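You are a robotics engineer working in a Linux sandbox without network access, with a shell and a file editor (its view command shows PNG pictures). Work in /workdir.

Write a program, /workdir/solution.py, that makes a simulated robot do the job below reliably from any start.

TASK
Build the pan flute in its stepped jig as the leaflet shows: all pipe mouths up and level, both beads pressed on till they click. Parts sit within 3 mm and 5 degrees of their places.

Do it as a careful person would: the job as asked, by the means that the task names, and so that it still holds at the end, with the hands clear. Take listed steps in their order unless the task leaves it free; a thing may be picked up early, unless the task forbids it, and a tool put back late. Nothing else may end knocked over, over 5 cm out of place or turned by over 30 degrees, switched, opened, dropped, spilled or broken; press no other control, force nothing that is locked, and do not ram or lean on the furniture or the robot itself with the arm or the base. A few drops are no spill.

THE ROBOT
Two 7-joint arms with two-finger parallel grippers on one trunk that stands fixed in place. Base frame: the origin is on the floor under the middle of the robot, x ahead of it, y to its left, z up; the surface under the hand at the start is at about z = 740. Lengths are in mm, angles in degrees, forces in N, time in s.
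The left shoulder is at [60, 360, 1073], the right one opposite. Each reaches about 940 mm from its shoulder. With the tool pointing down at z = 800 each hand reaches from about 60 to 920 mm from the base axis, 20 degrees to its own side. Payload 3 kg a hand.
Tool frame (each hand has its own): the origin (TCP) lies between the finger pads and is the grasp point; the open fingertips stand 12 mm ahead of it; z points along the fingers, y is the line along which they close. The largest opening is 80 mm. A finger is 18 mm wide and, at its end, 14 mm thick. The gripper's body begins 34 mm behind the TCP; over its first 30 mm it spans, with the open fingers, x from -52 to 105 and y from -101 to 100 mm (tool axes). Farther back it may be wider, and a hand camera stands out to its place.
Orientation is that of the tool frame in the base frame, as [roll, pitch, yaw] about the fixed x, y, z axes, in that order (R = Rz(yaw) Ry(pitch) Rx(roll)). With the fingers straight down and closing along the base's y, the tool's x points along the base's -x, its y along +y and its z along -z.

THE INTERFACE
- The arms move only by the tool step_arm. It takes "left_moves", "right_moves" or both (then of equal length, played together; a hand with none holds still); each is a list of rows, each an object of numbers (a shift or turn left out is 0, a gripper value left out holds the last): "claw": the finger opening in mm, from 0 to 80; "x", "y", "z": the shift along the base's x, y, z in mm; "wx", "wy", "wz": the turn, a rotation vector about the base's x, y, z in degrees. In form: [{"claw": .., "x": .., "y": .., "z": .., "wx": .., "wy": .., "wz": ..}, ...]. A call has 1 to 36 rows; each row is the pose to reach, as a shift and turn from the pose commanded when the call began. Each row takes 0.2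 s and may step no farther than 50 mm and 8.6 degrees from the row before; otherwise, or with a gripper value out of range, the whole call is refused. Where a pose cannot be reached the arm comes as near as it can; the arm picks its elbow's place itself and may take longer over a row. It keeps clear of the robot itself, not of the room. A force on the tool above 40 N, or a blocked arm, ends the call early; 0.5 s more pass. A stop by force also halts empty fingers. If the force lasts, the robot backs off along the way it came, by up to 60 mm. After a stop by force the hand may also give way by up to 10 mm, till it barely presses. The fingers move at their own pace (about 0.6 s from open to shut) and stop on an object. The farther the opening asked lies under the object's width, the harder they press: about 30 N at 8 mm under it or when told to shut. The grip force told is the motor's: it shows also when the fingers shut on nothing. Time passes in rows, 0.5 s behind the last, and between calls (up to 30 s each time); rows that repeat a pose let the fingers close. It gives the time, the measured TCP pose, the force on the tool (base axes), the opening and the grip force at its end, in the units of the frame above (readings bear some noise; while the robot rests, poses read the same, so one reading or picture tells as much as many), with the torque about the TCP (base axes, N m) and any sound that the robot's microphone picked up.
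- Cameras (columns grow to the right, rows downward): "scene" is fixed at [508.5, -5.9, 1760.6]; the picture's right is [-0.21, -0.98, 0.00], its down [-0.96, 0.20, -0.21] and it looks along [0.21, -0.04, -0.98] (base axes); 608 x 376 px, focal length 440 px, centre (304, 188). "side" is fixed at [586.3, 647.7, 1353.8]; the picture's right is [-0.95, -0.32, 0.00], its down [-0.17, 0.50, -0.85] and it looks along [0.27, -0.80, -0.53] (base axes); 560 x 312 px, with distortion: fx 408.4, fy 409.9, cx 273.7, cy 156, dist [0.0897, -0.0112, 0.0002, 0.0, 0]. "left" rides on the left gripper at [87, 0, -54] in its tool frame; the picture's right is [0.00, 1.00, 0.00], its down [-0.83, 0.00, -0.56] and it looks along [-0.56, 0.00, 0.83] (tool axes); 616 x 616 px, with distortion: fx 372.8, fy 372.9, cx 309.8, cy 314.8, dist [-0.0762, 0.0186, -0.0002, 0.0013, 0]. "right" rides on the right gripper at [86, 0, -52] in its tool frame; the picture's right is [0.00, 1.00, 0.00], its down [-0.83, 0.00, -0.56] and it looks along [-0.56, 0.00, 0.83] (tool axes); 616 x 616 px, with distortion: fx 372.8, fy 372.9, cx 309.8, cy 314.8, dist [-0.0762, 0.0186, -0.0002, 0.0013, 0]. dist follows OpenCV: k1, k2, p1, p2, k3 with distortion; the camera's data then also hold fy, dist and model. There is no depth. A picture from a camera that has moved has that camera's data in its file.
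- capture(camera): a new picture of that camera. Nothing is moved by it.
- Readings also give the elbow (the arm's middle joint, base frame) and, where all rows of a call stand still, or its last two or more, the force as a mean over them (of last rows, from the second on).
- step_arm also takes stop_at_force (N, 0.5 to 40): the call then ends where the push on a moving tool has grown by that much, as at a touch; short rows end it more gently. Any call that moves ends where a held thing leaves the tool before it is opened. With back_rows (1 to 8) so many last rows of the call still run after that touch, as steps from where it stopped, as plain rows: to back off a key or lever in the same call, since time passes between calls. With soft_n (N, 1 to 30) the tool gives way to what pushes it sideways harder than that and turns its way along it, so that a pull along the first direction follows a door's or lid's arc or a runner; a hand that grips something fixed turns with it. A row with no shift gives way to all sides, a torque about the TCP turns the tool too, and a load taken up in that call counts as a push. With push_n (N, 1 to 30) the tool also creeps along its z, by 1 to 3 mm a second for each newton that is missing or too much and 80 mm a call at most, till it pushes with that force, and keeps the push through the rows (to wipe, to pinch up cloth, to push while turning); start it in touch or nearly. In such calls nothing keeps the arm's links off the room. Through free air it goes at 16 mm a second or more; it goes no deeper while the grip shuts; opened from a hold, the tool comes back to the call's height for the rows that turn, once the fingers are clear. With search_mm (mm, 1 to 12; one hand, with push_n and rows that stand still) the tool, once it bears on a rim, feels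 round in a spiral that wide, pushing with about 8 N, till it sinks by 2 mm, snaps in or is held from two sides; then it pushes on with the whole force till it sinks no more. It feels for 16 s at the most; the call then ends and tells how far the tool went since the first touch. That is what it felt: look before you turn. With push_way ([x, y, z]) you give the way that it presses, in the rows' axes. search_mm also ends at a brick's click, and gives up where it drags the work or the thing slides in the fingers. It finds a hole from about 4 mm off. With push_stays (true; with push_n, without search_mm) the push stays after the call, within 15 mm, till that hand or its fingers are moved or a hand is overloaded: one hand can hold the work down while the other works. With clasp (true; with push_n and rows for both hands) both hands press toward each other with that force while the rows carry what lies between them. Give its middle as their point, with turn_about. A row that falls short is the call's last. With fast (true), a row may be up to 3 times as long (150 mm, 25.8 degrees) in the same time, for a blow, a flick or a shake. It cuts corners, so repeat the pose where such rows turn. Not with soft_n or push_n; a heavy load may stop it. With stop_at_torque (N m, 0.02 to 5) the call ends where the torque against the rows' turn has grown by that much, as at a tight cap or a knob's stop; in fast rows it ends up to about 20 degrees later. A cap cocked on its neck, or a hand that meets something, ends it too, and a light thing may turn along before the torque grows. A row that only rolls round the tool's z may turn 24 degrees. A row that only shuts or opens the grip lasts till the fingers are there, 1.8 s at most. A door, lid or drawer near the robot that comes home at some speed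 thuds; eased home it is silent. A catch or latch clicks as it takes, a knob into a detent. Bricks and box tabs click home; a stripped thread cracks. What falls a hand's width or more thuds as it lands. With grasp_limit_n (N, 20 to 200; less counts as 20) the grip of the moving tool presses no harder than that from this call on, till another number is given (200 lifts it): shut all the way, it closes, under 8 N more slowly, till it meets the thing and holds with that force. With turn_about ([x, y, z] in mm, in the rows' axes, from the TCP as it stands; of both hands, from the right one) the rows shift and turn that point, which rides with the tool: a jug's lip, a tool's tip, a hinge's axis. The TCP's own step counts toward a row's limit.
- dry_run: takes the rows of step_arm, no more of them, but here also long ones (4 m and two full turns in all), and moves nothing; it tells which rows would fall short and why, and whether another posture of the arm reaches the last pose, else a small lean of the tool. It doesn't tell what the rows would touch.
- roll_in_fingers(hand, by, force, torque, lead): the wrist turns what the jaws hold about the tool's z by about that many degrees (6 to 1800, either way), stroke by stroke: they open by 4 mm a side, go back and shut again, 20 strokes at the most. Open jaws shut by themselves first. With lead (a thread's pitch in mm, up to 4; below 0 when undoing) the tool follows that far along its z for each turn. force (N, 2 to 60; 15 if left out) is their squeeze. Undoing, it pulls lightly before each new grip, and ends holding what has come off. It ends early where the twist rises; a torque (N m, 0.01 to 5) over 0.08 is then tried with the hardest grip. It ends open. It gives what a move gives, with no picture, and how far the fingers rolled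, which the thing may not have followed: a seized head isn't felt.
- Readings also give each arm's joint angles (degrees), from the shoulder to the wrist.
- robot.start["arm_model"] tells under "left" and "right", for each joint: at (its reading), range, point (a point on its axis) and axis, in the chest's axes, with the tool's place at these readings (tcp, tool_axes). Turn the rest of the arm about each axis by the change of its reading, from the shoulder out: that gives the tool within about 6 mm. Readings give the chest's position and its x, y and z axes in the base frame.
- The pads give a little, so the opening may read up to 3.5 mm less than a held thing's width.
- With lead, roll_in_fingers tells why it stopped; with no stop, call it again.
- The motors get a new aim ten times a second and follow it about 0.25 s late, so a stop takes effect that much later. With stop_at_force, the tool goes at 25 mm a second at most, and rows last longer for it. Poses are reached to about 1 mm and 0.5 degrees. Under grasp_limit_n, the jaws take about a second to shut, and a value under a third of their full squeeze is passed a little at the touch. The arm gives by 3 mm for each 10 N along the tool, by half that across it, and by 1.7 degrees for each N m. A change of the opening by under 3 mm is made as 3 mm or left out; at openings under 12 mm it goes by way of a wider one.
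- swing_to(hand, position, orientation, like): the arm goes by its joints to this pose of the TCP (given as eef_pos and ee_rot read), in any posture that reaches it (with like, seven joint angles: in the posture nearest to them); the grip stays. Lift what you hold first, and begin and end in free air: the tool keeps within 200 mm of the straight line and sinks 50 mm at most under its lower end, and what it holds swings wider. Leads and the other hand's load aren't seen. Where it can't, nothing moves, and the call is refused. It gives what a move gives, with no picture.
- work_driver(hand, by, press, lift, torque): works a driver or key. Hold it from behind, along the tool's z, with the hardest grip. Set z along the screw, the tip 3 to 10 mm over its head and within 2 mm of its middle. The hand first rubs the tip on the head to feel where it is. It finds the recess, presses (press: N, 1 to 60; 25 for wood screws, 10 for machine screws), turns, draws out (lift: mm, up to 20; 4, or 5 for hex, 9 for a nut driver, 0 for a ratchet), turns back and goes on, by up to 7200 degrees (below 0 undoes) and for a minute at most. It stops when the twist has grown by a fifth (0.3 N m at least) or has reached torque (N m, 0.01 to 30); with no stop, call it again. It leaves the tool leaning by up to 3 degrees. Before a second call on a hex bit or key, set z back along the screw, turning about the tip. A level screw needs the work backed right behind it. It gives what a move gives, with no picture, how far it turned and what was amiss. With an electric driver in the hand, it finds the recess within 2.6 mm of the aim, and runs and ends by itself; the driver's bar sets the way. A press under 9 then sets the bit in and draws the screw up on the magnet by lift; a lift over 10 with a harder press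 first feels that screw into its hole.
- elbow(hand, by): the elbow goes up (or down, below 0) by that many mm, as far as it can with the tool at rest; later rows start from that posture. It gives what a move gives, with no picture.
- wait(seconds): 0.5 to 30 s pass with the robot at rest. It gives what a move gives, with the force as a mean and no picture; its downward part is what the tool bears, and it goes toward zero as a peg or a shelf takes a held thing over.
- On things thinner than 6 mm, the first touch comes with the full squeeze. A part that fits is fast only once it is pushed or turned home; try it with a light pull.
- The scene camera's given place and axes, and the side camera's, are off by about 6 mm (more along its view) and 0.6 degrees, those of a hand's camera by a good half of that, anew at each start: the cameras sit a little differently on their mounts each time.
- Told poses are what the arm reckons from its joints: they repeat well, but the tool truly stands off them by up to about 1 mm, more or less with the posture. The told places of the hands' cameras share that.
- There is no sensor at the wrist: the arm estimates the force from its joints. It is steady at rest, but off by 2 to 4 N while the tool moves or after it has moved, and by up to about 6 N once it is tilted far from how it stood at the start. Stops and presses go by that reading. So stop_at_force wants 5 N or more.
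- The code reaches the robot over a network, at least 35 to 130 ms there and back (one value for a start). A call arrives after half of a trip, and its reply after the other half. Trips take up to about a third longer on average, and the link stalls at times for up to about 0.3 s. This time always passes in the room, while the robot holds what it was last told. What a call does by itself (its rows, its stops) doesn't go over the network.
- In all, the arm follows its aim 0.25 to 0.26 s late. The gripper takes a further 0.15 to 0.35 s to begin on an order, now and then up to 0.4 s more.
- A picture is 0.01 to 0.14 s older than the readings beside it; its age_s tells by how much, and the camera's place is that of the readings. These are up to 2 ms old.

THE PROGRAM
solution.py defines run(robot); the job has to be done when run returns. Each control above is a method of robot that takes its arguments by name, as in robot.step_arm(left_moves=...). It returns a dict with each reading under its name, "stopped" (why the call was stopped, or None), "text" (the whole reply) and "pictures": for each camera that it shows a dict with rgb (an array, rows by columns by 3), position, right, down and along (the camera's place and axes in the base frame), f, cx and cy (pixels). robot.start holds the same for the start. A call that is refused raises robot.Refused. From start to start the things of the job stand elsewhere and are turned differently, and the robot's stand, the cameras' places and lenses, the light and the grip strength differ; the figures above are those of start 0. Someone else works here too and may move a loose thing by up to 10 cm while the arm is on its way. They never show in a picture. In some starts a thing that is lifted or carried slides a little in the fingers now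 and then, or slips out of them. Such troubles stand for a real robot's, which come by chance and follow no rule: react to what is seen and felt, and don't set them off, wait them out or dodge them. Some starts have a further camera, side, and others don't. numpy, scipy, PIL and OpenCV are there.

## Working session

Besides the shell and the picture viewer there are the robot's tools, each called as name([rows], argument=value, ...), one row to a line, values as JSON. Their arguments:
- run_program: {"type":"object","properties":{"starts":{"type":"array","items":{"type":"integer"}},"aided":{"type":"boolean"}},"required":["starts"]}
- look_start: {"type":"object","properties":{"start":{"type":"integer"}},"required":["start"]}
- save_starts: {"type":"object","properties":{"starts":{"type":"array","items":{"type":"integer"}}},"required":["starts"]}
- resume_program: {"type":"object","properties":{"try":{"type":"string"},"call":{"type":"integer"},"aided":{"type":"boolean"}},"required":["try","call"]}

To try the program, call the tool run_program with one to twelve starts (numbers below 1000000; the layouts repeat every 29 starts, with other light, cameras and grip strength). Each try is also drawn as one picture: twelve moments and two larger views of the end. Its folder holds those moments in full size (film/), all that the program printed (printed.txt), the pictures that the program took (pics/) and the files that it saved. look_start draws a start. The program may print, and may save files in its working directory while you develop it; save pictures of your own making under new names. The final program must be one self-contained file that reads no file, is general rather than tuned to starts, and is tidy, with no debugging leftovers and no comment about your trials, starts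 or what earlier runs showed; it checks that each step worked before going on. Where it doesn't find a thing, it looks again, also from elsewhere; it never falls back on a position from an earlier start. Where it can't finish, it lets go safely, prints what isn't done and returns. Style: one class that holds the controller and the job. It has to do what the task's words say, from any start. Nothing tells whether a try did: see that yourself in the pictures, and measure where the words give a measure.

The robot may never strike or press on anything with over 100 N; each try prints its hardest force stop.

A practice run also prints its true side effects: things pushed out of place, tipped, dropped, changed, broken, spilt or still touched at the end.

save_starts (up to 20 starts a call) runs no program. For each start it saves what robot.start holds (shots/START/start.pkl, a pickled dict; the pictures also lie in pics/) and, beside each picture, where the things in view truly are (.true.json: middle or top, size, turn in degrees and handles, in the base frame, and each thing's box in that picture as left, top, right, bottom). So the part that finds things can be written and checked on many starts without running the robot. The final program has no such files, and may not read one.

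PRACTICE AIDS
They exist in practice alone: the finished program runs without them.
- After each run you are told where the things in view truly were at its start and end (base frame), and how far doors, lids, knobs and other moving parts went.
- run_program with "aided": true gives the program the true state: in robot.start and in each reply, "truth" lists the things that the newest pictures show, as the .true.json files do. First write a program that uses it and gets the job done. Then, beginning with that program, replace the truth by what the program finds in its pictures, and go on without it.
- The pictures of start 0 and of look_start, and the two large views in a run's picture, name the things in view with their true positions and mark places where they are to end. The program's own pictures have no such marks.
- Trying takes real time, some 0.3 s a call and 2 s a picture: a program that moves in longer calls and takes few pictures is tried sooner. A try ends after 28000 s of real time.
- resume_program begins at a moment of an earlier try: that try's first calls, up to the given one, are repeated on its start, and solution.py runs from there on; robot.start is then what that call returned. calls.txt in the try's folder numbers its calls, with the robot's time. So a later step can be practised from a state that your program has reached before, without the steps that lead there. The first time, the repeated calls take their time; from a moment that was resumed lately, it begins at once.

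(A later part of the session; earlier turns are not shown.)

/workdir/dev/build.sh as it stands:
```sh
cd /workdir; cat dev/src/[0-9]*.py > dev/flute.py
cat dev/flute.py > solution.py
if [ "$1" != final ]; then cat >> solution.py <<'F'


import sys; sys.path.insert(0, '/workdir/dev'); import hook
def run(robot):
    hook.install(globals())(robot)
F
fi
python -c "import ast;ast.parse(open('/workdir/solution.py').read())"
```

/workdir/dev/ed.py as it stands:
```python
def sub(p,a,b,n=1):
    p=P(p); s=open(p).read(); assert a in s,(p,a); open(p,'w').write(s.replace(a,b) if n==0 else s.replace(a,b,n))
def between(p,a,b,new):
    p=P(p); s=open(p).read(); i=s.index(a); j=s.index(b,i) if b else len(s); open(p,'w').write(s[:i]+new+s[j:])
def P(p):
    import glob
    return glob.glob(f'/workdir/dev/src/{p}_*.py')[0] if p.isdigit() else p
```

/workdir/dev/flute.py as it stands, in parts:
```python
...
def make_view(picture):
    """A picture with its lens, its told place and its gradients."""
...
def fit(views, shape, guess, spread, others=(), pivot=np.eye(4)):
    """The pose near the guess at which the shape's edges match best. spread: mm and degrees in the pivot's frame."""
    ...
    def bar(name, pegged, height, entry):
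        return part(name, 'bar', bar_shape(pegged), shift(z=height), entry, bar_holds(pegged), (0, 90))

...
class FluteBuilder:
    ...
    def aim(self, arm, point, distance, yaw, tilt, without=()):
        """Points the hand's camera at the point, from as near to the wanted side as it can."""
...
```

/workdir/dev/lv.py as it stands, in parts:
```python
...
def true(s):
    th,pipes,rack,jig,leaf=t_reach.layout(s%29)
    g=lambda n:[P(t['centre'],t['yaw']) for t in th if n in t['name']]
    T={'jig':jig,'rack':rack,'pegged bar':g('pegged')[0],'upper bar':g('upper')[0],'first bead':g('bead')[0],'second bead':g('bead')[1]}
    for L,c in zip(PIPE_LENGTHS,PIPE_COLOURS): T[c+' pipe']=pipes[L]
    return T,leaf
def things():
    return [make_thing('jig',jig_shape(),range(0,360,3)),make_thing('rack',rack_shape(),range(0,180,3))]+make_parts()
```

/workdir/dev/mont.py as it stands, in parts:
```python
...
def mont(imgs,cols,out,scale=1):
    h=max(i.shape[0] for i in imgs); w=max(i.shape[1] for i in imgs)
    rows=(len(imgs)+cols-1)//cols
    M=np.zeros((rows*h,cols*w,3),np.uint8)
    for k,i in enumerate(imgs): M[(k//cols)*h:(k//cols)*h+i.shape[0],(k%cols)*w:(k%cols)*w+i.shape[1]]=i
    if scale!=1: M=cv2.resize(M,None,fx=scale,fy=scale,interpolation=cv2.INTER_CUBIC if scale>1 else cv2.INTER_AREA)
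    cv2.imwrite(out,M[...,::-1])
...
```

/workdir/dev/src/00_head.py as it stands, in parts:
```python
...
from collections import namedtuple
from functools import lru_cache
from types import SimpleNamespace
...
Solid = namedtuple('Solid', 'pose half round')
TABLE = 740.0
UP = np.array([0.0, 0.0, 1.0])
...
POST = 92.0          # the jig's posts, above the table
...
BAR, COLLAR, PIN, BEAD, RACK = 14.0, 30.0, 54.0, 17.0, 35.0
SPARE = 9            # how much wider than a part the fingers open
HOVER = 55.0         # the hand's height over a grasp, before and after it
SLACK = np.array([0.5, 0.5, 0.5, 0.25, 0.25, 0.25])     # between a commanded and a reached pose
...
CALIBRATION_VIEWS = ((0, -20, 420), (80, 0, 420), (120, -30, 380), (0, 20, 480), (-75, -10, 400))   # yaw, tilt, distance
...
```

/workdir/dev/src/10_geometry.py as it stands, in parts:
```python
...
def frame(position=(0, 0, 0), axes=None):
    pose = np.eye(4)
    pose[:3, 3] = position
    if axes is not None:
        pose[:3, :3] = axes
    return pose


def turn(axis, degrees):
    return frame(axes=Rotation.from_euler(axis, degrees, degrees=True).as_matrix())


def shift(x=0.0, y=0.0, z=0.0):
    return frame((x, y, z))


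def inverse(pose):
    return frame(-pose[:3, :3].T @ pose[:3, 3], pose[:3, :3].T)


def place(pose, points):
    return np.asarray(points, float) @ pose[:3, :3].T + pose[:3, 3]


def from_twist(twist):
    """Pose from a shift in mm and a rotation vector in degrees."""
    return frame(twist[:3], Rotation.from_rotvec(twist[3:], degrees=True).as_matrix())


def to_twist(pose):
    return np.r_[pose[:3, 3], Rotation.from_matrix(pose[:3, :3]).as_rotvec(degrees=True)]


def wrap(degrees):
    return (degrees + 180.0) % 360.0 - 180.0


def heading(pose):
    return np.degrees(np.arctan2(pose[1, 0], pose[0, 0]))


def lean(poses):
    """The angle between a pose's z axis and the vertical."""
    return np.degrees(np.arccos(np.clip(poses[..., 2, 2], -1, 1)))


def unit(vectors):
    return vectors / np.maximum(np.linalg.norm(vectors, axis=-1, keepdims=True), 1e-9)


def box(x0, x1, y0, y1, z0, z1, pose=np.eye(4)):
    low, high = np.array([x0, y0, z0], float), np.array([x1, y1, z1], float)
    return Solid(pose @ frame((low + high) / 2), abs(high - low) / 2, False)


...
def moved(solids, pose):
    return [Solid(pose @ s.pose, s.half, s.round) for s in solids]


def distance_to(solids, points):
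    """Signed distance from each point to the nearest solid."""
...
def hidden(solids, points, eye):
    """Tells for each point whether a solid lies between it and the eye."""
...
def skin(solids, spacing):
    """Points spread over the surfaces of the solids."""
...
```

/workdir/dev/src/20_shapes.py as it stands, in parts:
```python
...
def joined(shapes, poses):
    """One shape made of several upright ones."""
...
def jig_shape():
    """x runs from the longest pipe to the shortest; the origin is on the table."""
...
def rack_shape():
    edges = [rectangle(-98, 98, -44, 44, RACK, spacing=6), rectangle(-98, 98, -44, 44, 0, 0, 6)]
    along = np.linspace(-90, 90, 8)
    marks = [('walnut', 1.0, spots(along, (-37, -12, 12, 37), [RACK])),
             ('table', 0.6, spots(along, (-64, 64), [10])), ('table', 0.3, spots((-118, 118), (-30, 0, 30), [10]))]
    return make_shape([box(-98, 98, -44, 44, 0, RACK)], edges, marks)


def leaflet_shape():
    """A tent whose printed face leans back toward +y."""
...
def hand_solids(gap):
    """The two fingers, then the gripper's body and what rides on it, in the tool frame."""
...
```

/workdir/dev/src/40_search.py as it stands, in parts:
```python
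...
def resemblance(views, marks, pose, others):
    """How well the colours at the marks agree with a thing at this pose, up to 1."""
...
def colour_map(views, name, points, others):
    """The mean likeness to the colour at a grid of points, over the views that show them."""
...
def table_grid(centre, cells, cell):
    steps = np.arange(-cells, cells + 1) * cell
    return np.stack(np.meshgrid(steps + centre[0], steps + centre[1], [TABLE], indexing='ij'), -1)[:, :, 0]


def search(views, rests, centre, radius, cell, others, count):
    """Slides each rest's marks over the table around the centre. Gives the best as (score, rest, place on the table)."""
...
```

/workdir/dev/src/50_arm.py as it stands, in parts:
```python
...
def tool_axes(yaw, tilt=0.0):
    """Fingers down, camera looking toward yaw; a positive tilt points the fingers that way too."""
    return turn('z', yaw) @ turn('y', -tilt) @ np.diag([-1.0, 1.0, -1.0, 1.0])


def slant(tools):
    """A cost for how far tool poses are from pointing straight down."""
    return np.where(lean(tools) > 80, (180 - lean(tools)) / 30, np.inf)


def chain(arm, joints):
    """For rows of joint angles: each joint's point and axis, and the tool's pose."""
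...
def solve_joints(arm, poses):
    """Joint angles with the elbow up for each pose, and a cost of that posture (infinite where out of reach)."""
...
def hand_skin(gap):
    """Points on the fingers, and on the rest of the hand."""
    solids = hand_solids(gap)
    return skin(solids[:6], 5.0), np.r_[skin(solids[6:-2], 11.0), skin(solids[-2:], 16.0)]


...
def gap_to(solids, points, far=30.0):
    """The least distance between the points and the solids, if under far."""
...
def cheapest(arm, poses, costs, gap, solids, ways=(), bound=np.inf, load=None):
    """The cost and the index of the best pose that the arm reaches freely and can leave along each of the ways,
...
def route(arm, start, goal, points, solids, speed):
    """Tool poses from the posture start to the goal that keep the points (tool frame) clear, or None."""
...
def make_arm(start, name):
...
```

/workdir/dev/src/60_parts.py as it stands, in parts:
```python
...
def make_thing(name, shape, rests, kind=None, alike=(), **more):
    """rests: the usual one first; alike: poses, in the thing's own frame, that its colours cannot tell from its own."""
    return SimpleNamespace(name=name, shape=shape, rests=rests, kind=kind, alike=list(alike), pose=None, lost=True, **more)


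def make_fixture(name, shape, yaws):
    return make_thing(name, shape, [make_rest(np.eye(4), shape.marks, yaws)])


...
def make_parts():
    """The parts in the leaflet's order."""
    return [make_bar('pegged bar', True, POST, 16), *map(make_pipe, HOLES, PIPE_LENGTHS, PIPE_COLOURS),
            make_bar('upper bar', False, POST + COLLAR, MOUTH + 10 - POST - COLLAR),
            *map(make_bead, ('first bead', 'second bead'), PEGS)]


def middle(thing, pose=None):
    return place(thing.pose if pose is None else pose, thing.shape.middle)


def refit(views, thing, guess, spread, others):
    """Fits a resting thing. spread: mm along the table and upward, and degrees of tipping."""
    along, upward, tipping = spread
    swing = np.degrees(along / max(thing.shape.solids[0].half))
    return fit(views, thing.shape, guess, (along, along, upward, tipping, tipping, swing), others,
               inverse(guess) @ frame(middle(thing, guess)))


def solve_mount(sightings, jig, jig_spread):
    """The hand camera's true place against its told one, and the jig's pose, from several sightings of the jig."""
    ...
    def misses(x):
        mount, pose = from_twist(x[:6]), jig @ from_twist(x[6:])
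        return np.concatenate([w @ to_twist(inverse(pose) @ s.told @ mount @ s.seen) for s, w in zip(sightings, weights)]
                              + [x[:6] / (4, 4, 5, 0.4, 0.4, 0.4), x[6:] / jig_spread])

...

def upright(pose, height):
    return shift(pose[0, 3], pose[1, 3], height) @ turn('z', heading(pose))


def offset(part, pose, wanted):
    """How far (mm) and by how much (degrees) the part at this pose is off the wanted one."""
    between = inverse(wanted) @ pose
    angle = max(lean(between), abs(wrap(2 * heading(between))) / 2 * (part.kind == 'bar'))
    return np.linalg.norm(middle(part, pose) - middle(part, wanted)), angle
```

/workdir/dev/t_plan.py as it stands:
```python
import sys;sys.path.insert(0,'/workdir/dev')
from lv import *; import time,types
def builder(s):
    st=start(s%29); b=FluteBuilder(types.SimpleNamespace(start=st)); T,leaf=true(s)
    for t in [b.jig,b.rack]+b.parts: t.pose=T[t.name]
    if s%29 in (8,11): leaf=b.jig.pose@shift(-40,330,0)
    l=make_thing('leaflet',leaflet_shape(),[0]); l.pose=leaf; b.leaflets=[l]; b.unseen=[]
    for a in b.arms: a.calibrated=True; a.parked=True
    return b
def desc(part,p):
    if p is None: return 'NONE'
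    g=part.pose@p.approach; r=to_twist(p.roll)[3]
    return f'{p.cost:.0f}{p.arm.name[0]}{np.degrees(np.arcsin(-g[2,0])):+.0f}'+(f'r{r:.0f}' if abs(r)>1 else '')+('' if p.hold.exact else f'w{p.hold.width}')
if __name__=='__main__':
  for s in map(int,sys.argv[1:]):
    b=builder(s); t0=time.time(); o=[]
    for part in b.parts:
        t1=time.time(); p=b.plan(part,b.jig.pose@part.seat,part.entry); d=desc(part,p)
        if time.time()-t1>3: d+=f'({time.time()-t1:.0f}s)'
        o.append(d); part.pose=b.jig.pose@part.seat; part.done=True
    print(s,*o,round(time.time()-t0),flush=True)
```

```bash
cd /workdir; cat > dev/src/70_job.py <<'E'
# ---------------------------------------------------------------- the controller and the job

class FluteBuilder:
    """Drives the two arms and builds the flute. A step that goes wrong raises RuntimeError."""

    def __init__(self, robot):
        self.robot, self.readings = robot, robot.start
        self.arms = [make_arm(robot.start, name) for name in ('left', 'right')]
        for arm in self.arms:
            arm.aim = self.pose(arm)
            arm.camera = inverse(self.pose(arm)) @ make_view(robot.start['pictures'][arm.name]).pose
        self.jig = make_fixture('jig', jig_shape(), range(0, 360, 3))
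        self.rack = make_fixture('rack', rack_shape(), range(0, 180, 3))
        self.parts, self.leaflets = make_parts(), []
        self.unseen = [box(250, 1400, -900, 900, TABLE, TABLE + 280)]
        self.ground = self.bare = self.trouble = None
        self.clicks = 0

    # ------------------------------------------------------------ what is known

    def pose(self, arm):
        angles = self.readings[f'{arm.name}_ee_rot']
        return frame(self.readings[f'{arm.name}_eef_pos'], Rotation.from_euler('xyz', angles, degrees=True).as_matrix())

    def gap(self, arm):
        return self.readings[f'{arm.name}_finger_gap']

    def solids(self, *without):
        """The solids of all things whose place is known, but for those named."""
        return [box(-200, 130, -200, 200, 0, 1400)] + [
            s for thing in [self.jig, self.rack] + self.leaflets + self.parts
            if not thing.lost and not any(thing is other for other in without) for s in moved(thing.shape.solids, thing.pose)]

    def load(self, arm):
        """Points on the held part, in the tool frame."""
        return place(arm.grip, skin(arm.held.shape.solids, 4.0)) if arm.held else None

    def seat_of(self, part):
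        return self.jig.pose @ part.seat

    def seated(self, part):
        """Tells whether the part is in its place; a bead may still have to be pressed down."""
        away, angle = offset(part, part.pose, self.seat_of(part))
        if part.kind == 'bead':
            return np.hypot(*(part.pose - self.seat_of(part))[:2, 3]) < 2.5 and away < 8 and angle < 15
        return away < 2.5 and angle < 4

    def hands(self):
        """The arms, the one that is at work first."""
        return sorted(self.arms, key=lambda arm: (arm.parked, not arm.calibrated))

    # ------------------------------------------------------------ moving

    def play(self, arm, poses, claw=None, **options):
        """Runs the tool through the poses, one a row. With a force among the options, tells whether it stopped early."""
        for first in range(0, len(poses), 36):
            rows, batch = [], poses[first:first + 36]
            for pose in batch:
                twist = np.r_[pose[:3, 3] - arm.aim[:3, 3], to_twist(pose @ inverse(arm.aim))[3:]]
                rows.append(dict(zip(('x', 'y', 'z', 'wx', 'wy', 'wz'), twist.tolist())))
            if claw is not None:
                rows[0]['claw'] = float(claw)
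            self.readings = self.robot.step_arm(**{f'{arm.name}_moves': rows}, **options)
            self.clicks += 'snap' in str(self.readings.get('heard'))
            stopped, part = self.readings['stopped'], arm.held
            arm.aim = self.pose(arm) if stopped or 'push_n' in options else batch[-1]
            if part:
                part.pose = self.pose(arm) @ arm.grip
                if self.gap(arm) < arm.width - 4.5 or 'left the tool' in str(stopped):
                    arm.held, part.lost = None, True
                    raise RuntimeError(f'the {part.name} slipped out of the fingers')
            if stopped and not options:
                raise RuntimeError(stopped)
            if stopped:
                return True
        return False

    def glide(self, arm, goal, speed=20.0, **options):
        """Moves the tool on a straight line, by speed mm a row."""
        twist = to_twist(inverse(arm.aim) @ goal)
        count = int(max(np.linalg.norm(twist[:3]) / speed, np.linalg.norm(twist[3:]) / 4)) + 1
        return self.play(arm, [arm.aim @ from_twist(twist * (k + 1) / count) for k in range(count)], **options)

    def rise(self, arm, height, speed=12.0, **options):
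        return self.glide(arm, shift(z=height + self.pose(arm)[2, 3] - arm.aim[2, 3]) @ arm.aim, speed, **options)

    def descend(self, arm, goal):
        """Lowers the tool from above to a pose at which it should touch nothing."""
        self.glide(arm, shift(z=arm.aim[2, 3] - goal[2, 3] - 10) @ goal)
        self.glide(arm, goal, 5, stop_at_force=8)
        if np.linalg.norm(self.pose(arm)[:3, 3] - goal[:3, 3]) > 2.5:
            raise RuntimeError('the hand met something on its way down')

    def set_gap(self, arm, gap):
        self.play(arm, [arm.aim] * 3, claw=gap)

    def travel(self, arm, goal, claw=None):
        """Takes the hand to the goal on a way that is clear of all known things."""
        arm.parked = False
        points = hand_skin(round(max(self.gap(arm), claw or 0))) + ((self.load(arm),) if arm.held else ())
        start = np.array(self.readings[f'{arm.name}_joint angles'])
        path = route(arm, start, goal, np.concatenate(points), self.solids(arm.held) + self.unseen, 36 if arm.held else 46)
        if path is None:
            raise RuntimeError('no clear way for the hand')
        error = arm.aim[:3, 3] - chain(arm, start[None])[2][0, :3, 3]
        path[:, :3, 3] += np.linspace(1, 0, len(path))[:, None] * error
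        self.play(arm, path, claw)
        if self.readings[f'{arm.name}_elbow'][2] < chain(arm, solve_joints(arm, goal)[0])[0][0, 3, 2] - 40:
            self.readings = self.robot.elbow(hand=arm.name, by=300)
        miss = to_twist(inverse(self.pose(arm)) @ goal)
        arm.aim = self.pose(arm) @ from_twist(np.clip(miss, -SLACK, SLACK))
        if np.linalg.norm(miss[:3]) > 6 or np.linalg.norm(miss[3:]) > 2:
            raise RuntimeError('the hand fell short')

    def park(self, arm):
        if not arm.parked:
            side = np.sign(arm.points[0][1])
            self.travel(arm, shift(400, side * 500, 1190) @ tool_axes(side * 20))
            arm.parked = True

    def use(self, arm):
        """Clears the room for this arm, and has its camera calibrated."""
        self.park(self.arms[arm is self.arms[0]])
        if not arm.calibrated:
            self.calibrate(arm)

    # ------------------------------------------------------------ seeing

    def look(self, arm):
        reply = self.robot.capture(camera=arm.name)
        self.clicks += 'snap' in str(reply.get('heard'))
        view = make_view(reply['pictures'][arm.name])
        view.told = self.pose(arm) @ arm.camera
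        view.pose = view.told @ arm.mount
        view.solids = moved([Solid(s.pose, s.half + 1, s.round) for s in hand_solids(self.gap(arm))[:7]], self.pose(arm))
        return view

    def view_of(self, arm, point, distance, yaw, tilt, *without):
        """A view of the point from as near to the wanted side as the arm gets, if any; yaw 0 looks away from the shoulder."""
        way, eye = point - arm.points[0], place(arm.camera, (0, 0, distance))
        yaw += np.degrees(np.arctan2(way[1], way[0]))
        options = [(y, t) for y in range(-180, 180, 15) for t in range(-40, 31, 10)]
        poses = np.array([frame(point) @ tool_axes(y, t) @ frame(-eye) for y, t in options])
        screens = self.solids(arm.held, *without)
        costs = [abs(wrap(y - yaw)) / 20 + abs(t - tilt) / 12
                 + 15 * hidden(screens, np.array([point]), (pose @ arm.camera)[:3, 3])[0] for (y, t), pose in zip(options, poses)]
        _, best = cheapest(arm, poses, np.array(costs), 80, self.solids(arm.held) + self.unseen, load=self.load(arm))
        if best is None:
            return []
        self.travel(arm, poses[best], None if arm.held else 80)
        view = self.look(arm)
        if arm.held:
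            view.solids += moved(arm.held.shape.solids, arm.held.pose)
        return [view]

    def calibrate(self, arm):
        """Looks at the jig from several sides to learn how the camera sits on the hand. Gives the views."""
        views, sightings, first = [], [], not any(a.calibrated for a in self.arms)
        known = self.jig.pose
        for yaw, tilt, distance in CALIBRATION_VIEWS:
            centre = place(self.jig.pose, (0, 0, 50))
            for view in self.view_of(arm, centre, distance, yaw, tilt, self.jig, *self.parts):
                views.append(view)
                guesses = [self.jig.pose]
                if first and not sightings:
                    guess = search([view], self.jig.rests, centre, 60, 3.0, [], 1)[0][2]
                    guesses = [guess, guess @ turn('z', 180)]
                found = max((fit([view], self.jig.shape, guess, (5, 5, 5, 0.5, 0.5, 1.5), self.solids(self.jig))
                             for guess in guesses), key=lambda f: f.support)
                if found.support > 0.5 and found.count > 100:
                    sightings.append(SimpleNamespace(told=view.told, seen=inverse(view.pose) @ found.pose,
                                                     information=found.information))
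                    spread = (30, 30, 0.4, 0.05, 0.05, 5) if first else (0.7, 0.7, 0.4, 0.05, 0.05, 0.1)
                    arm.mount, self.jig.pose = solve_mount(sightings, upright(found.pose) if first else known, spread)
        if len(sightings) < 3:
            raise RuntimeError('the jig is not in sight')
        for view in views:
            view.pose = view.told @ arm.mount
        arm.calibrated = True
        return views

    def spot(self, thing, views, centre, radius, cell, tumbled=False):
        """Searches the views for the thing around the centre, and notes its pose if it is there.
        A thing that may have tumbled is looked for in all its rests, else only in its usual one."""
        others, best, points = self.solids(thing), 0.0, skin(thing.shape.solids, 5 * cell)
        barred = self.solids(*self.parts, self.rack if thing.kind == 'pipe' else thing)
        spread = (cell, 2.5, 3) if tumbled else (cell, 0.4, 0.1)
        for score, rest, ground in search(views, thing.rests if tumbled else thing.rests[:1], centre, radius, cell, others, 8):
            if score < max(0.3, best) or gap_to(barred, place(ground @ rest.pose, points)) < -8 - cell:
                continue
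            for alike in [np.eye(4)] + thing.alike * tumbled:
                found = refit(views, thing, ground @ rest.pose @ alike, spread, others)
                colour = resemblance(views, rest.marks, found.pose @ inverse(rest.pose @ alike), others)
                if found.count >= 20 and found.support > 0.55 and colour > 0.42 and found.support * colour > max(best, 0.3):
                    best, thing.pose, thing.lost = found.support * colour, found.pose, False
        return best > 0

    def survey(self, rank):
        """Finds the jig (at the scene camera's guess of this rank), the other things and the bare table."""
        for arm in self.arms:
            self.park(arm)
        view = make_view(self.robot.capture(camera='scene')['pictures']['scene'])
        self.jig.pose, self.jig.lost = search([view], self.jig.rests, (650, 0), 400, 4.0, [], rank + 1)[rank][2], False
        views = self.calibrate(min(self.arms, key=lambda a: np.linalg.norm(a.points[0] - self.jig.pose[:3, 3])))
        centre, self.leaflets = self.jig.pose[:3, 3], []
        for _ in range(2):
            leaflet = make_fixture('leaflet', leaflet_shape(), range(0, 360, 4))
            if self.spot(leaflet, views, centre, 750, 8.0):
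                self.leaflets.append(leaflet)
        if not self.spot(self.rack, views, centre, 420, 4.0):
            self.seek(self.rack)
        for part in self.parts:
            self.spot(part, views, *((self.rack.pose[:3, 3], 100, 2.0) if part.kind == 'pipe' else (centre, 450, 3.0)))
        self.unseen, self.ground = [], table_grid(centre, 80, CELL)
        wood = cv2.medianBlur(colour_map(views, 'table', self.ground, self.solids()), 5) > 0.35
        self.bare = np.pad((wood | (distance_to(self.solids(), self.ground) < 25))[1:-1, 1:-1], 1)

    def seek(self, thing):
        """Looks for a lost thing from several sides, where it was last and then all round the jig; then from near by."""
        arm, centre, views = self.hands()[0], self.jig.pose[:3, 3], []
        last = centre if thing.pose is None else upright(thing.pose)[:3, 3]
        tumbled = thing.kind is not None
        for point, distance, yaws in ((last, 340, (-50, 50)), (last, 340, (140, -140)), (centre, 480, (-60, 60)),
                                      (centre, 480, (150, -150, 0))):
            for yaw in yaws:
                views += self.view_of(arm, point + 30 * UP, distance, yaw, -20, self.jig)
            if views and self.spot(thing, views[-4:], point, distance - 100, 3.0, tumbled):
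                point, distance = middle(thing), 170 + max(thing.shape.solids[0].half)
                near = [view for yaw in (-70, 70) for view in self.view_of(arm, point, distance, yaw, -10, thing)]
                if self.spot(thing, near + views[-1:], point, 24, 2.0, tumbled):
                    return
                thing.lost = True
        raise RuntimeError(f'the {thing.name} is nowhere to be seen')

    def confirm(self, part, view, spread=(2, 0.7, 0.4)):
        """Measures a resting part anew, if the view shows its place. Tells whether it is there; if not, it is lost."""
        found = refit([view], part, part.pose, spread, self.solids(part))
        if found.count >= 20:
            part.lost = found.support < 0.55
            part.pose = part.pose if part.lost else found.pose
        return not part.lost

    def inspect(self, arm, view):
        """Measures how the held part sits in the fingers, and notes it if it has slid."""
        part, tool = arm.held, self.pose(arm)
        close, wide = (fit([view], part.shape, tool @ arm.anchor, spread, self.solids(part), inverse(arm.anchor))
                       for spread in ((0.7, 0.8, 0.6, 0.7, 0.9, 0.7), (4, 1, 4, 1.5, 6, 1.5)))
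        slid = wide.support > close.support + 0.04
        found = wide if slid else close
        if found.support < 0.45:
            raise RuntimeError(f'the {part.name} is not in the fingers as it was')
        arm.grip, part.pose = inverse(tool) @ found.pose, found.pose
        if slid:
            arm.anchor = arm.grip

    def sight_jig(self, view):
        """Measures the jig, with what is seated in it, as this view has it."""
        things = [self.jig] + [part for part in self.parts if part.done]
        whole = joined([thing.shape for thing in things], [inverse(self.jig.pose) @ thing.pose for thing in things])
        found = fit([view], whole, self.jig.pose, (1.2, 1.2, 1.0, 0.12, 0.12, 0.25), self.solids(*things), shift(z=POST))
        if found.count >= 60 and found.support > 0.55:
            change = found.pose @ inverse(self.jig.pose)
            for thing in things:
                thing.pose = change @ thing.pose

    # ------------------------------------------------------------ planning

    def plan(self, part, goals, entry, start=None, solids=None, exact=True, bound=np.inf):
        """The best hand and hold to take the part from the start (where it is) to one of the goals, or None."""
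        start, goals = part.pose if start is None else start, np.reshape(goals, (-1, 1, 4, 4))
        solids, best = solids or self.solids(part), SimpleNamespace(cost=bound, arm=None)
        holds = [hold for hold in part.holds if hold.exact or not exact]
        tools = part.turns @ np.array([hold.pose for hold in holds])[:, None]
        least = slant(start @ tools).min(1) + slant(goals[0] @ tools).min(1) + [hold.cost for hold in holds]
        for k in np.argsort(least):
            hold, gap = holds[k], holds[k].width + SPARE
            if least[k] >= best.cost:
                break
            if gap_to(part.shape.solids, place(hold.pose, hand_skin(gap)[1])) < 4:
                continue
            picks, puts = (start @ tools[k, :, None] @ hold.rolls).reshape(-1, 4, 4), (goals @ tools[k]).reshape(-1, 4, 4)
            costs = hold.cost + slant(picks) + np.resize(hold.roll_costs, len(picks))
            for miss in part.misses:
                costs += 5 * (abs((picks - miss)[:, :3] * (40, 40, 40, 1)).max((1, 2)) < 15)
            for arm in self.hands():
                cost, pick = cheapest(arm, picks, costs + arm.parked + (not arm.calibrated), gap, solids, [HOVER * UP],
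                                      best.cost - slant(puts).min())
                if pick is not None:
                    cost, put = cheapest(arm, puts, cost + slant(puts), gap, solids, [entry * UP], best.cost)
                    if put is not None:
                        best = SimpleNamespace(cost=cost, arm=arm, hold=hold, roll=hold.rolls[pick % len(hold.rolls)],
                                               approach=inverse(start) @ picks[pick])
        return best if best.arm else None

    def plan_last(self, bead, start=None, bound=np.inf):
        """The plan for a bead as it would be once the bars and the pipes are seated, or None."""
        solids = self.solids(*self.parts) + [s for part in self.parts if part.kind != 'bead'
                                             for s in moved(part.shape.solids, self.seat_of(part))]
        return self.plan(bead, self.seat_of(bead), bead.entry, start, solids, bound=bound)

    def plan_push(self, arms, part, point, height, way):
        """The best hand and pose to push the part along the way, with the shut fingers or the foot of a held pipe
        starting at this height over the point. Gives None if there is none."""
        axes = np.array([tool_axes(yaw, tilt) for yaw in range(0, 360, 15) for tilt in range(-40, 41, 8)])
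        best = SimpleNamespace(cost=np.inf, arm=None)
        for arm in arms:
            load, solids = self.load(arm), self.solids(part, arm.held)
            tip, pusher = (arm.grip, load) if arm.held else (shift(z=12) @ turn('x', 180), hand_skin(0)[0])
            tools = frame(point) @ axes @ frame(-tip[:3, 3])
            tools[:, 2, 3] = height - (axes[:, 2, :3] @ pusher.T).min(1)
            costs = slant(tools) + (lean(tools @ tip) / 16) ** 2 + arm.parked
            cost, k = cheapest(arm, tools, costs, round(self.gap(arm)) if arm.held else 0, solids, [HOVER * UP, way],
                               best.cost, load)
            if k is not None:
                best = SimpleNamespace(cost=cost, arm=arm, tool=tools[k], way=way)
        return best if best.arm else None

    def plan_topple(self, bar, pose):
        """The push that lays a bar on its underside, if it lies on its side and has room to fall."""
        for side in (-1,) if bar is self.parts[0] else (-1, 1):
            way, centre = side * unit(pose[:3, 2] * (1, 1, 0)), middle(bar, pose)
            fallen = shift(*(centre + 24 * way)[:2], TABLE) @ turn('z', heading(pose))
            points = place(fallen, skin(bar.shape.solids, 5.0))
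            if gap_to(self.solids(bar), points) > 4 and self.on_table(points):
                push = self.plan_push(self.hands(), bar, centre - 29 * way, centre[2] + 5, 42 * way + 6 * UP)
                if push:
                    return push
        return None

    def plan_stroke(self, arm, bead, start, target):
        """The push that brings a bead at the start one stroke nearer to the target."""
        way = (target - start) * (1, 1, 0)
        touch = 17.5 if arm.held else 21
        length = 8 + min(np.linalg.norm(way), STROKE)
        return self.plan_push([arm], bead, start - (touch + 8) * unit(way), TABLE + 2, length * unit(way))

    def rake_target(self, arm, bead):
        """The nearest place to which this arm can push the bead in a straight line, and where it is easy to take."""
        start, solids = middle(bead), self.solids(bead, arm.held)
        ways = [place(turn('z', heading(self.jig.pose) + angle), (1, 0, 0)) for angle in range(0, 360, 15)]
        ways = [way for way in ways if self.plan_stroke(arm, bead, start, start + STROKE * way)]
        for distance in range(30, 241, 30):
            track = np.linspace(5, distance, distance // 5)[:, None]
            ways = [way for way in ways if gap_to(solids, start + track * way) > 10 and self.on_table(start + (track + 20) * way)]
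            for way in ways:
                target = start + distance * way
                if (self.plan_last(bead, frame(distance * way) @ bead.pose, EASY)
                        and self.plan_stroke(arm, bead, target - STROKE * way, target)):
                    return target
        return None

    def on_table(self, points):
        cells = np.clip(np.rint((points[:, :2] - self.ground[0, 0, :2]) / CELL).astype(int), 0, len(self.bare) - 1)
        return self.bare[cells[:, 0], cells[:, 1]].all()

    def plan_onward(self, part, pose, bound):
        """The plan for the step that would follow if the part rested at this pose, or None."""
        if lean(pose) < 30:
            return self.plan_last(part, pose, bound) if part.kind == 'bead' else self.plan(
                part, self.seat_of(part), part.entry, pose, bound=bound)
        if part.kind == 'bar':
            return self.plan_topple(part, pose)
        return self.plan(part, [self.seat_of(part), upright(frame(middle(part, pose)))], HOVER, pose, bound=bound)

    def free_places(self, part, stand):
        """Poses in which the part can rest so on bare table, and from which it is easy to go on."""
        free = self.bare & (distance_to(self.solids(part), self.ground + 8 * UP) > 0)
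        room = cv2.distanceTransform(free.astype(np.uint8), cv2.DIST_L2, 5) * CELL
        reach = np.min([np.linalg.norm((self.ground - arm.points[0])[..., :2], axis=-1) for arm in self.arms], 0)
        handy = -np.linalg.norm(self.ground - self.jig.pose[:3, 3], axis=-1) / 10 - np.maximum(abs(reach - 540) - 130, 0) / 3
        yaws = heading(self.jig.pose) + np.arange(0, 360, 30 if part.kind == 'bar' or lean(stand) > 1 else 360)
        scores = []
        for yaw in yaws:
            cells = np.rint(place(turn('z', yaw) @ stand, skin(part.shape.solids, 20.0))[:, :2] / CELL).astype(int)
            least = np.min([np.roll(room, -cell, (0, 1)) for cell in np.unique(cells, axis=0)], 0)
            scores.append(np.where(least > 24, np.minimum(least, 70) + handy, -np.inf))
        scores, places, bound = np.array(scores), [], np.inf
        while np.isfinite(scores.max()) and len(places) < (20 if bound < np.inf else 60):
            k, i, j = np.unravel_index(scores.argmax(), scores.shape)
            scores[k, np.linalg.norm(self.ground - self.ground[i, j], axis=-1) < 60] = -np.inf
            pose = frame(self.ground[i, j]) @ turn('z', yaws[k]) @ stand
            plan = self.plan_onward(part, pose, bound)
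            places.append((plan.cost if plan else np.inf, pose))
            bound = min(bound, places[-1][0] + 2)
        return np.array([pose for cost, pose in places if cost < bound])

    # ------------------------------------------------------------ handling

    def pick(self, part, plan):
        arm, width, planned = plan.arm, plan.hold.width, part.pose
        self.use(arm)
        part.misses.append(planned @ plan.approach)
        self.travel(arm, shift(z=HOVER) @ planned @ plan.approach, width + SPARE)
        if not self.confirm(part, self.look(arm)) or offset(part, part.pose, planned)[0] > 4:
            part.misses.pop()
            raise RuntimeError(f'the {part.name} is not where it was')
        part.lost = True
        self.descend(arm, part.pose @ plan.approach)
        self.confirm(part, self.look(arm), (1, 0.7, 0.4))
        self.set_gap(arm, 0)
        if not -4 < self.gap(arm) - width < 2.5:
            part.lost = True
            self.set_gap(arm, max(self.gap(arm), width) + SPARE)
            raise RuntimeError(f'the fingers missed the {part.name}')
        part.misses.pop()
        grip = plan.roll @ inverse(self.pose(arm)) @ part.pose
        arm.anchor = arm.grip = shift(y=-(grip @ plan.hold.pose)[1, 3]) @ grip
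        arm.held, arm.width, part.lost = part, width, False
        self.rise(arm, HOVER)
        self.inspect(arm, self.look(arm))

    def release(self, arm):
        """Lets go, lifts the hand and gives a view from there."""
        arm.held = None
        self.set_gap(arm, arm.width + SPARE)
        self.rise(arm, HOVER)
        return self.look(arm)

    def set_down(self, arm, places):
        """Lowers the held part at one of the places till it touches the table, and lets go."""
        part = arm.held
        tools = (np.reshape(places, (-1, 1, 4, 4)) @ part.turns @ inverse(arm.grip)).reshape(-1, 4, 4)
        _, best = cheapest(arm, shift(z=3) @ tools, slant(tools), arm.width + SPARE, self.solids(part), [30 * UP])
        if best is None:
            raise RuntimeError(f'there is no place to set the {part.name} down')
        goal = tools[best] @ arm.grip
        self.travel(arm, shift(z=33) @ tools[best])
        with suppress(RuntimeError):
            self.inspect(arm, self.look(arm))
        self.glide(arm, shift(z=20) @ goal @ inverse(arm.grip), 10)
        if not self.rise(arm, -45, 2.5, stop_at_force=6):
            raise RuntimeError('there is no table under the hand')
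        part.pose = goal
        view = self.release(arm)
        part.lost = lean(goal) > 1 or not self.confirm(part, view, (2.5, 0.7, 0.4))

    def move_aside(self, part, bound=np.inf):
        """Moves the part to a free place, as nearly upright as the hands can. Tells whether they can at all."""
        if not self.plan(part, part.pose, 0, exact=False, bound=2 * bound):
            return False
        for stand in part.stands[:1 + (lean(part.pose) > 20)]:
            places = self.free_places(part, stand)
            plan = len(places) and self.plan(part, places, 30, exact=False, bound=bound)
            if plan:
                self.pick(part, plan)
                self.set_down(plan.arm, places)
                return True
        return False

    def push(self, plan):
        arm = plan.arm
        self.use(arm)
        self.travel(arm, shift(z=HOVER) @ plan.tool, None if arm.held else 0)
        self.descend(arm, plan.tool)
        self.glide(arm, frame(plan.way) @ plan.tool, 5, stop_at_force=10)
        self.glide(arm, frame(-4 * unit(plan.way)) @ arm.aim)
        self.rise(arm, HOVER - 20)

    def topple(self, part):
        """Pushes over a bar that lies on its side. Tells whether it could."""
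        plan = part.kind == 'bar' and lean(part.pose) > 50 and self.plan_topple(part, part.pose)
        if plan:
            part.lost = True
            self.push(plan)
        return bool(plan)

    def rake(self, arm, bead):
        """Pushes a bead, stroke by stroke, to where it is easy to take. Tells whether this arm can begin that."""
        target = self.rake_target(arm, bead)
        for _ in range(0 if target is None else 14):
            way = (target - middle(bead)) * (1, 1, 0)
            plan = np.linalg.norm(way) > 5 and self.plan_stroke(arm, bead, middle(bead), target)
            if not plan:
                break
            self.push(plan)
            bead.pose, view = frame(plan.way - 8 * unit(way)) @ bead.pose, self.look(arm)
            if arm.held:
                self.inspect(arm, view)
            if not self.confirm(bead, view, (5, 0.7, 0.4)):
                self.seek(bead)
        return target is not None

    def press_home(self, arm, bead, clicks):
        """Pushes down on a bead, harder step by step, till there has been a click."""
        for force in (18, 24, 30):
            if self.clicks == clicks:
                self.play(arm, [arm.aim] * 4, push_n=force, push_way=[0, 0, -1])
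        bead.clicked = self.clicks > clicks

    def seat(self, arm):
        """Carries the held part to the jig, lowers it into its place and lets go."""
        part, solids, clicks = arm.held, self.solids(arm.held), self.clicks
        tools = self.seat_of(part) @ part.turns @ inverse(arm.grip)
        _, best = cheapest(arm, shift(z=1) @ tools, slant(tools), arm.width + SPARE - 1, solids, [part.entry * UP])
        if best is None:
            raise RuntimeError(f'the hand cannot seat the {part.name} with this grip')
        beside = np.array([frame(y * self.jig.pose[:3, 1] + (part.entry + 6) * UP) @ tools[best] for y in (-32, 32, 0)])
        self.travel(arm, beside[cheapest(arm, beside, np.array([0, 0, 5.0]), arm.width, solids)[1] or 0])
        for attempt in range(3):
            for height in (part.entry + 4, part.entry - 3):
                view = self.look(arm)
                self.inspect(arm, view)
                self.sight_jig(view)
                goal = self.seat_of(part) @ part.turns[best] @ inverse(arm.grip)
                self.glide(arm, shift(z=height) @ goal, 10)
            self.glide(arm, shift(z=-4) @ goal, 4, stop_at_force=16)
            self.inspect(arm, self.look(arm))
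            if attempt and not self.seated(part):
                self.play(arm, [arm.aim] * 3, push_n=14, search_mm=4, push_way=[0, 0, -1])
                self.inspect(arm, self.look(arm))
            if self.seated(part):
                break
            self.glide(arm, shift(z=part.entry + 4) @ goal, 10)
        else:
            raise RuntimeError(f'the {part.name} does not go into its place')
        if part.kind == 'bead':
            self.press_home(arm, part, clicks)
        self.check_seat(part, self.release(arm))
        part.clicked = self.clicks > clicks

    def check_seat(self, part, view):
        part.pose = self.seat_of(part)
        self.sight_jig(view)
        part.pose = self.seat_of(part)
        part.lost = not (self.confirm(part, view, (1.2, 1.2, 1.0)) and self.seated(part))

    def press(self, bead):
        """Presses a bead that sits on its peg with the shut fingertips."""
        top, clicks = place(self.seat_of(bead), (0, 0, BEAD)), self.clicks
        plan = self.plan_push(self.hands(), bead, top, top[2] + 10, -10 * UP)
        if not plan:
            raise RuntimeError(f'no hand can press the {bead.name}')
        self.use(plan.arm)
        self.travel(plan.arm, shift(z=HOVER - 20) @ plan.tool, 0)
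        self.descend(plan.arm, plan.tool)
        self.rise(plan.arm, -20, 2.5, stop_at_force=10)
        self.press_home(plan.arm, bead, clicks)
        home = self.pose(plan.arm)[2, 3] < plan.tool[2, 3] - 9.5
        self.rise(plan.arm, HOVER)
        bead.clicked = self.clicks > clicks or home
        self.check_seat(bead, self.look(plan.arm))

    # ------------------------------------------------------------ the job

    def attempt(self, step, *arguments):
        """Runs a step and tells whether it went well. If not, notes why and lifts the hands clear."""
        try:
            step(*arguments)
            return True
        except (RuntimeError, self.robot.Refused) as trouble:
            self.trouble = trouble
        for arm in self.arms:
            with suppress(RuntimeError, self.robot.Refused):
                if self.pose(arm)[2, 3] < TABLE + 200:
                    self.rise(arm, max(HOVER, arm.held.entry + 10) if arm.held else HOVER)
        return False

    def loose_beads(self):
        return [part for part in self.parts if part.kind == 'bead' and not part.lost and not self.seated(part)]

    def free_bead(self, bead):
        """Moves a bead beforehand if the flute would be in the way of taking it."""
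        plan = self.plan_last(bead)
        if not plan or plan.cost > EASY:
            self.move_aside(bead, min(plan.cost - 3, HARD) if plan else HARD)

    def empty_hand(self, arm):
        for stand in arm.held.stands:
            if arm.held:
                self.attempt(self.set_down, arm, self.free_places(arm.held, stand))

    def advance(self, part):
        """Takes the next step toward having the part in its place."""
        if self.hands()[0].held:
            self.empty_hand(self.hands()[0])
        elif part.lost:
            self.seek(part)
        elif not self.seated(part):
            self.fetch(part)
        elif part.kind == 'bead' and not part.clicked:
            self.press(part)
        else:
            part.pose, part.done = self.seat_of(part), True

    def fetch(self, part):
        """Seats the part, or else brings it into a better position. On its way a pipe rakes out beads that are shut in."""
        plan = self.plan(part, self.seat_of(part), part.entry)
        if plan:
            shut_in = [bead for bead in self.loose_beads() if part.kind == 'pipe' and not self.plan_last(bead, bound=HARD)]
            self.pick(part, plan)
            for bead in shut_in:
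                self.rake(plan.arm, bead)
            self.seat(plan.arm)
        elif not (self.topple(part) or self.move_aside(part)
                  or part.kind == 'bead' and any(self.rake(arm, part) for arm in self.hands())):
            part.lost = True
            raise RuntimeError(f'no hand can take the {part.name} from where it lies')

    def install(self, part):
        troubles = 0
        for _ in range(20):
            if not part.done and troubles < 6:
                troubles += not self.attempt(self.advance, part)
        return part.done

    def build(self):
        if not any(self.attempt(self.survey, rank) for rank in (0, 0, 1, 2)):
            return
        for part in self.parts:
            if part.lost:
                self.attempt(self.seek, part)
        for bead in self.loose_beads():
            self.attempt(self.free_bead, bead)
        for part in self.parts:
            if not self.install(part):
                return

    def finish(self):
        """Leaves the hands empty and clear, and tells what is not done."""
        for arm in self.hands():
            if arm.held:
                self.empty_hand(arm)
            self.attempt(self.park, arm)
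        undone = [part.name for part in self.parts if not part.done]
        print(f"Not in place: {', '.join(undone)} ({self.trouble})." if undone else 'The pan flute is built.')


def run(robot):
    builder = FluteBuilder(robot)
    builder.build()
    builder.finish()
E
python - <<'E'
import sys;sys.path.insert(0,'dev')
from ed import *
sub('00',"from functools import","from contextlib import suppress\nfrom functools import")
sub('00',"SLACK =","STROKE = 30.0        # how far a bead is pushed before it is measured again\nCELL = 5.0           # the grid of the table's map\nEASY, HARD = 9.0, 16.0     # costs of a plan\nSLACK =")
sub('60',"""def upright(pose, height):
    return shift(pose[0, 3], pose[1, 3], height) @ turn('z', heading(pose))""",'''def upright(pose):
    """The pose set upright on the table."""
    return shift(pose[0, 3], pose[1, 3], TABLE) @ turn('z', heading(pose))''')
sub('dev/t_plan.py',"t.pose=T[t.name]\n","t.pose=T[t.name]; t.lost=False\n")
sub('dev/t_plan.py',"l=make_thing('leaflet',leaflet_shape(),[0]); l.pose=leaf;","l=make_fixture('leaflet',leaflet_shape(),[0]); l.pose=leaf; l.lost=False;")
sub('dev/lv.py',"[make_thing('jig',jig_shape(),range(0,360,3)),make_thing('rack',rack_shape(),range(0,180,3))]","[make_fixture('jig',jig_shape(),range(0,360,3)),make_fixture('rack',rack_shape(),range(0,180,3))]")
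E
sh dev/build.sh; cat > dev/t_survey.py <<'E'
"""Replays the survey's searches on saved calibration views; draws the table map."""
from t_plan import *; from mont import mont
def surveyed(run,n=5):
    s=int(run.split('start')[1]); D,V=load(run,range(n)); b=FluteBuilder(types.SimpleNamespace(start=start(s%29)))
    b.park=lambda a:None; b.robot.capture=lambda camera:start(s%29); 
    def cal(arm): b.jig.pose=D['jig']; return V
    b.calibrate=cal; b.seek=lambda t:print('SEEK',t.name); b.survey(0)
    for a in b.arms: a.calibrated=True; a.parked=True
    return s,b,V
def top(b,title,extra=()):
    im=cv2.resize(np.where(b.bare[::-1,::-1,None],np.uint8([255,240,200]),np.uint8([150,150,150])),(604,604),interpolation=cv2.INTER_NEAREST); c=b.jig.pose[:2,3]
    px=lambda p:(np.c_[302-(p[:,1]-c[1])*.75,302-(p[:,0]-c[0])*.75]).astype(np.int32)
    for t,col in [(l,(90,90,90)) for l in b.leaflets]+[(b.jig,(120,80,30)),(b.rack,(120,80,30))]+[(p,(255,0,0)) for p in b.parts]:
        for s in moved(t.shape.solids,t.pose) if not t.lost else []: cv2.polylines(im,[cv2.convexHull(px(skin([s],8)))],True,col,1)
    for s in extra: cv2.polylines(im,[cv2.convexHull(px(skin([s],8)))],True,(0,150,0),1)
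    cv2.putText(im,title,(5,20),0,.7,(0,0,0),2); return im
if __name__=='__main__':
    ims=[]
    for run in sys.argv[2:]:
        t0=time.time(); s,b,V=surveyed(run); T,leaf=true(s); off=b.jig.pose@inverse(T['jig']); o=[]
        for t in [b.rack]+b.parts:
            o.append('LOST:'+t.name if t.lost else '%.1f'%min(np.linalg.norm((off@T[n])[:2,3]-t.pose[:2,3]) for n in T if n.split()[-1]=='bead'==t.name.split()[-1] or n==t.name))
        print(run,s%29,len(b.leaflets),*o,round(time.time()-t0),flush=True); ims.append(top(b,run))
        pickle.dump(dict(poses=[t.pose for t in [b.jig,b.rack]+b.parts],leaflets=[l.pose for l in b.leaflets],bare=b.bare,ground=b.ground),open(f'/workdir/dev/surveys/{s%29}.pkl','wb'))
    mont(ims,4,sys.argv[1],.7)
E
mkdir -p dev/surveys; export OMP_NUM_THREADS=1 OPENBLAS_NUM_THREADS=1; (python dev/t_survey.py v/m.png 013_start105 008_start29 008_start32 008_start33 008_start34 008_start37 008_start41 008_start48 > /tmp/a.txt 2>&1 &  python dev/t_survey.py v/n.png 008_start40 008_start43 008_start51 008_start54 008_start56 013_start103 013_start104 013_start107 > /tmp/b.txt 2>&1; wait); cat /tmp/a.txt /tmp/b.txt
```

```text
013_start105 18 1 0.2 0.9 0.3 0.4 0.6 0.4 0.3 0.2 0.4 0.9 0.6 0.7 10
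008_start29 0 2 0.2 0.8 0.3 0.3 0.4 0.4 0.1 0.2 0.4 1.3 0.4 0.8 10
008_start32 3 1 0.4 0.3 0.4 0.2 0.7 0.5 0.3 0.3 0.6 0.7 0.6 0.3 10
008_start33 4 1 0.1 0.8 0.3 0.3 0.2 0.5 0.2 0.2 0.3 0.3 0.4 0.4 10
008_start34 5 2 0.2 0.5 0.3 0.6 0.7 0.8 0.4 0.3 0.8 0.6 0.2 0.3 9
008_start37 8 2 0.6 0.9 0.9 0.4 1.1 0.9 0.4 0.3 LOST:purple pipe 1.0 0.3 0.5 10
008_start41 12 1 0.4 1.0 0.5 0.7 0.7 0.7 0.4 0.4 0.7 1.2 0.3 0.5 10
008_start48 19 2 0.4 0.6 0.5 0.5 0.8 0.6 0.3 0.4 0.6 0.9 0.6 0.8 11
008_start40 11 1 0.5 1.1 0.7 0.7 LOST:yellow pipe 0.8 0.5 0.4 LOST:purple pipe 1.0 0.9 0.7 10
008_start43 14 2 0.3 0.7 0.4 0.3 0.3 0.6 0.2 0.1 0.6 0.4 0.4 0.6 10
008_start51 22 2 0.1 0.3 0.4 0.4 0.5 0.5 0.2 0.1 0.3 0.9 0.3 0.4 11
008_start54 25 1 0.3 0.2 0.3 0.5 0.7 0.8 0.4 0.2 0.8 0.6 0.5 0.3 10
008_start56 27 2 0.2 0.9 0.6 0.7 0.9 0.8 0.3 0.1 0.6 1.4 0.9 0.3 10
013_start103 16 2 0.8 0.6 1.3 0.9 1.4 1.0 1.0 0.9 0.8 1.5 0.9 1.6 10
013_start104 17 2 0.6 0.8 0.9 1.1 1.0 1.1 0.7 0.8 0.9 1.0 0.8 LOST:second bead 11
013_start107 20 2 1.1 3.4 0.5 1.3 0.8 1.3 0.6 1.0 0.9 2.3 1.4 1.8 10
```

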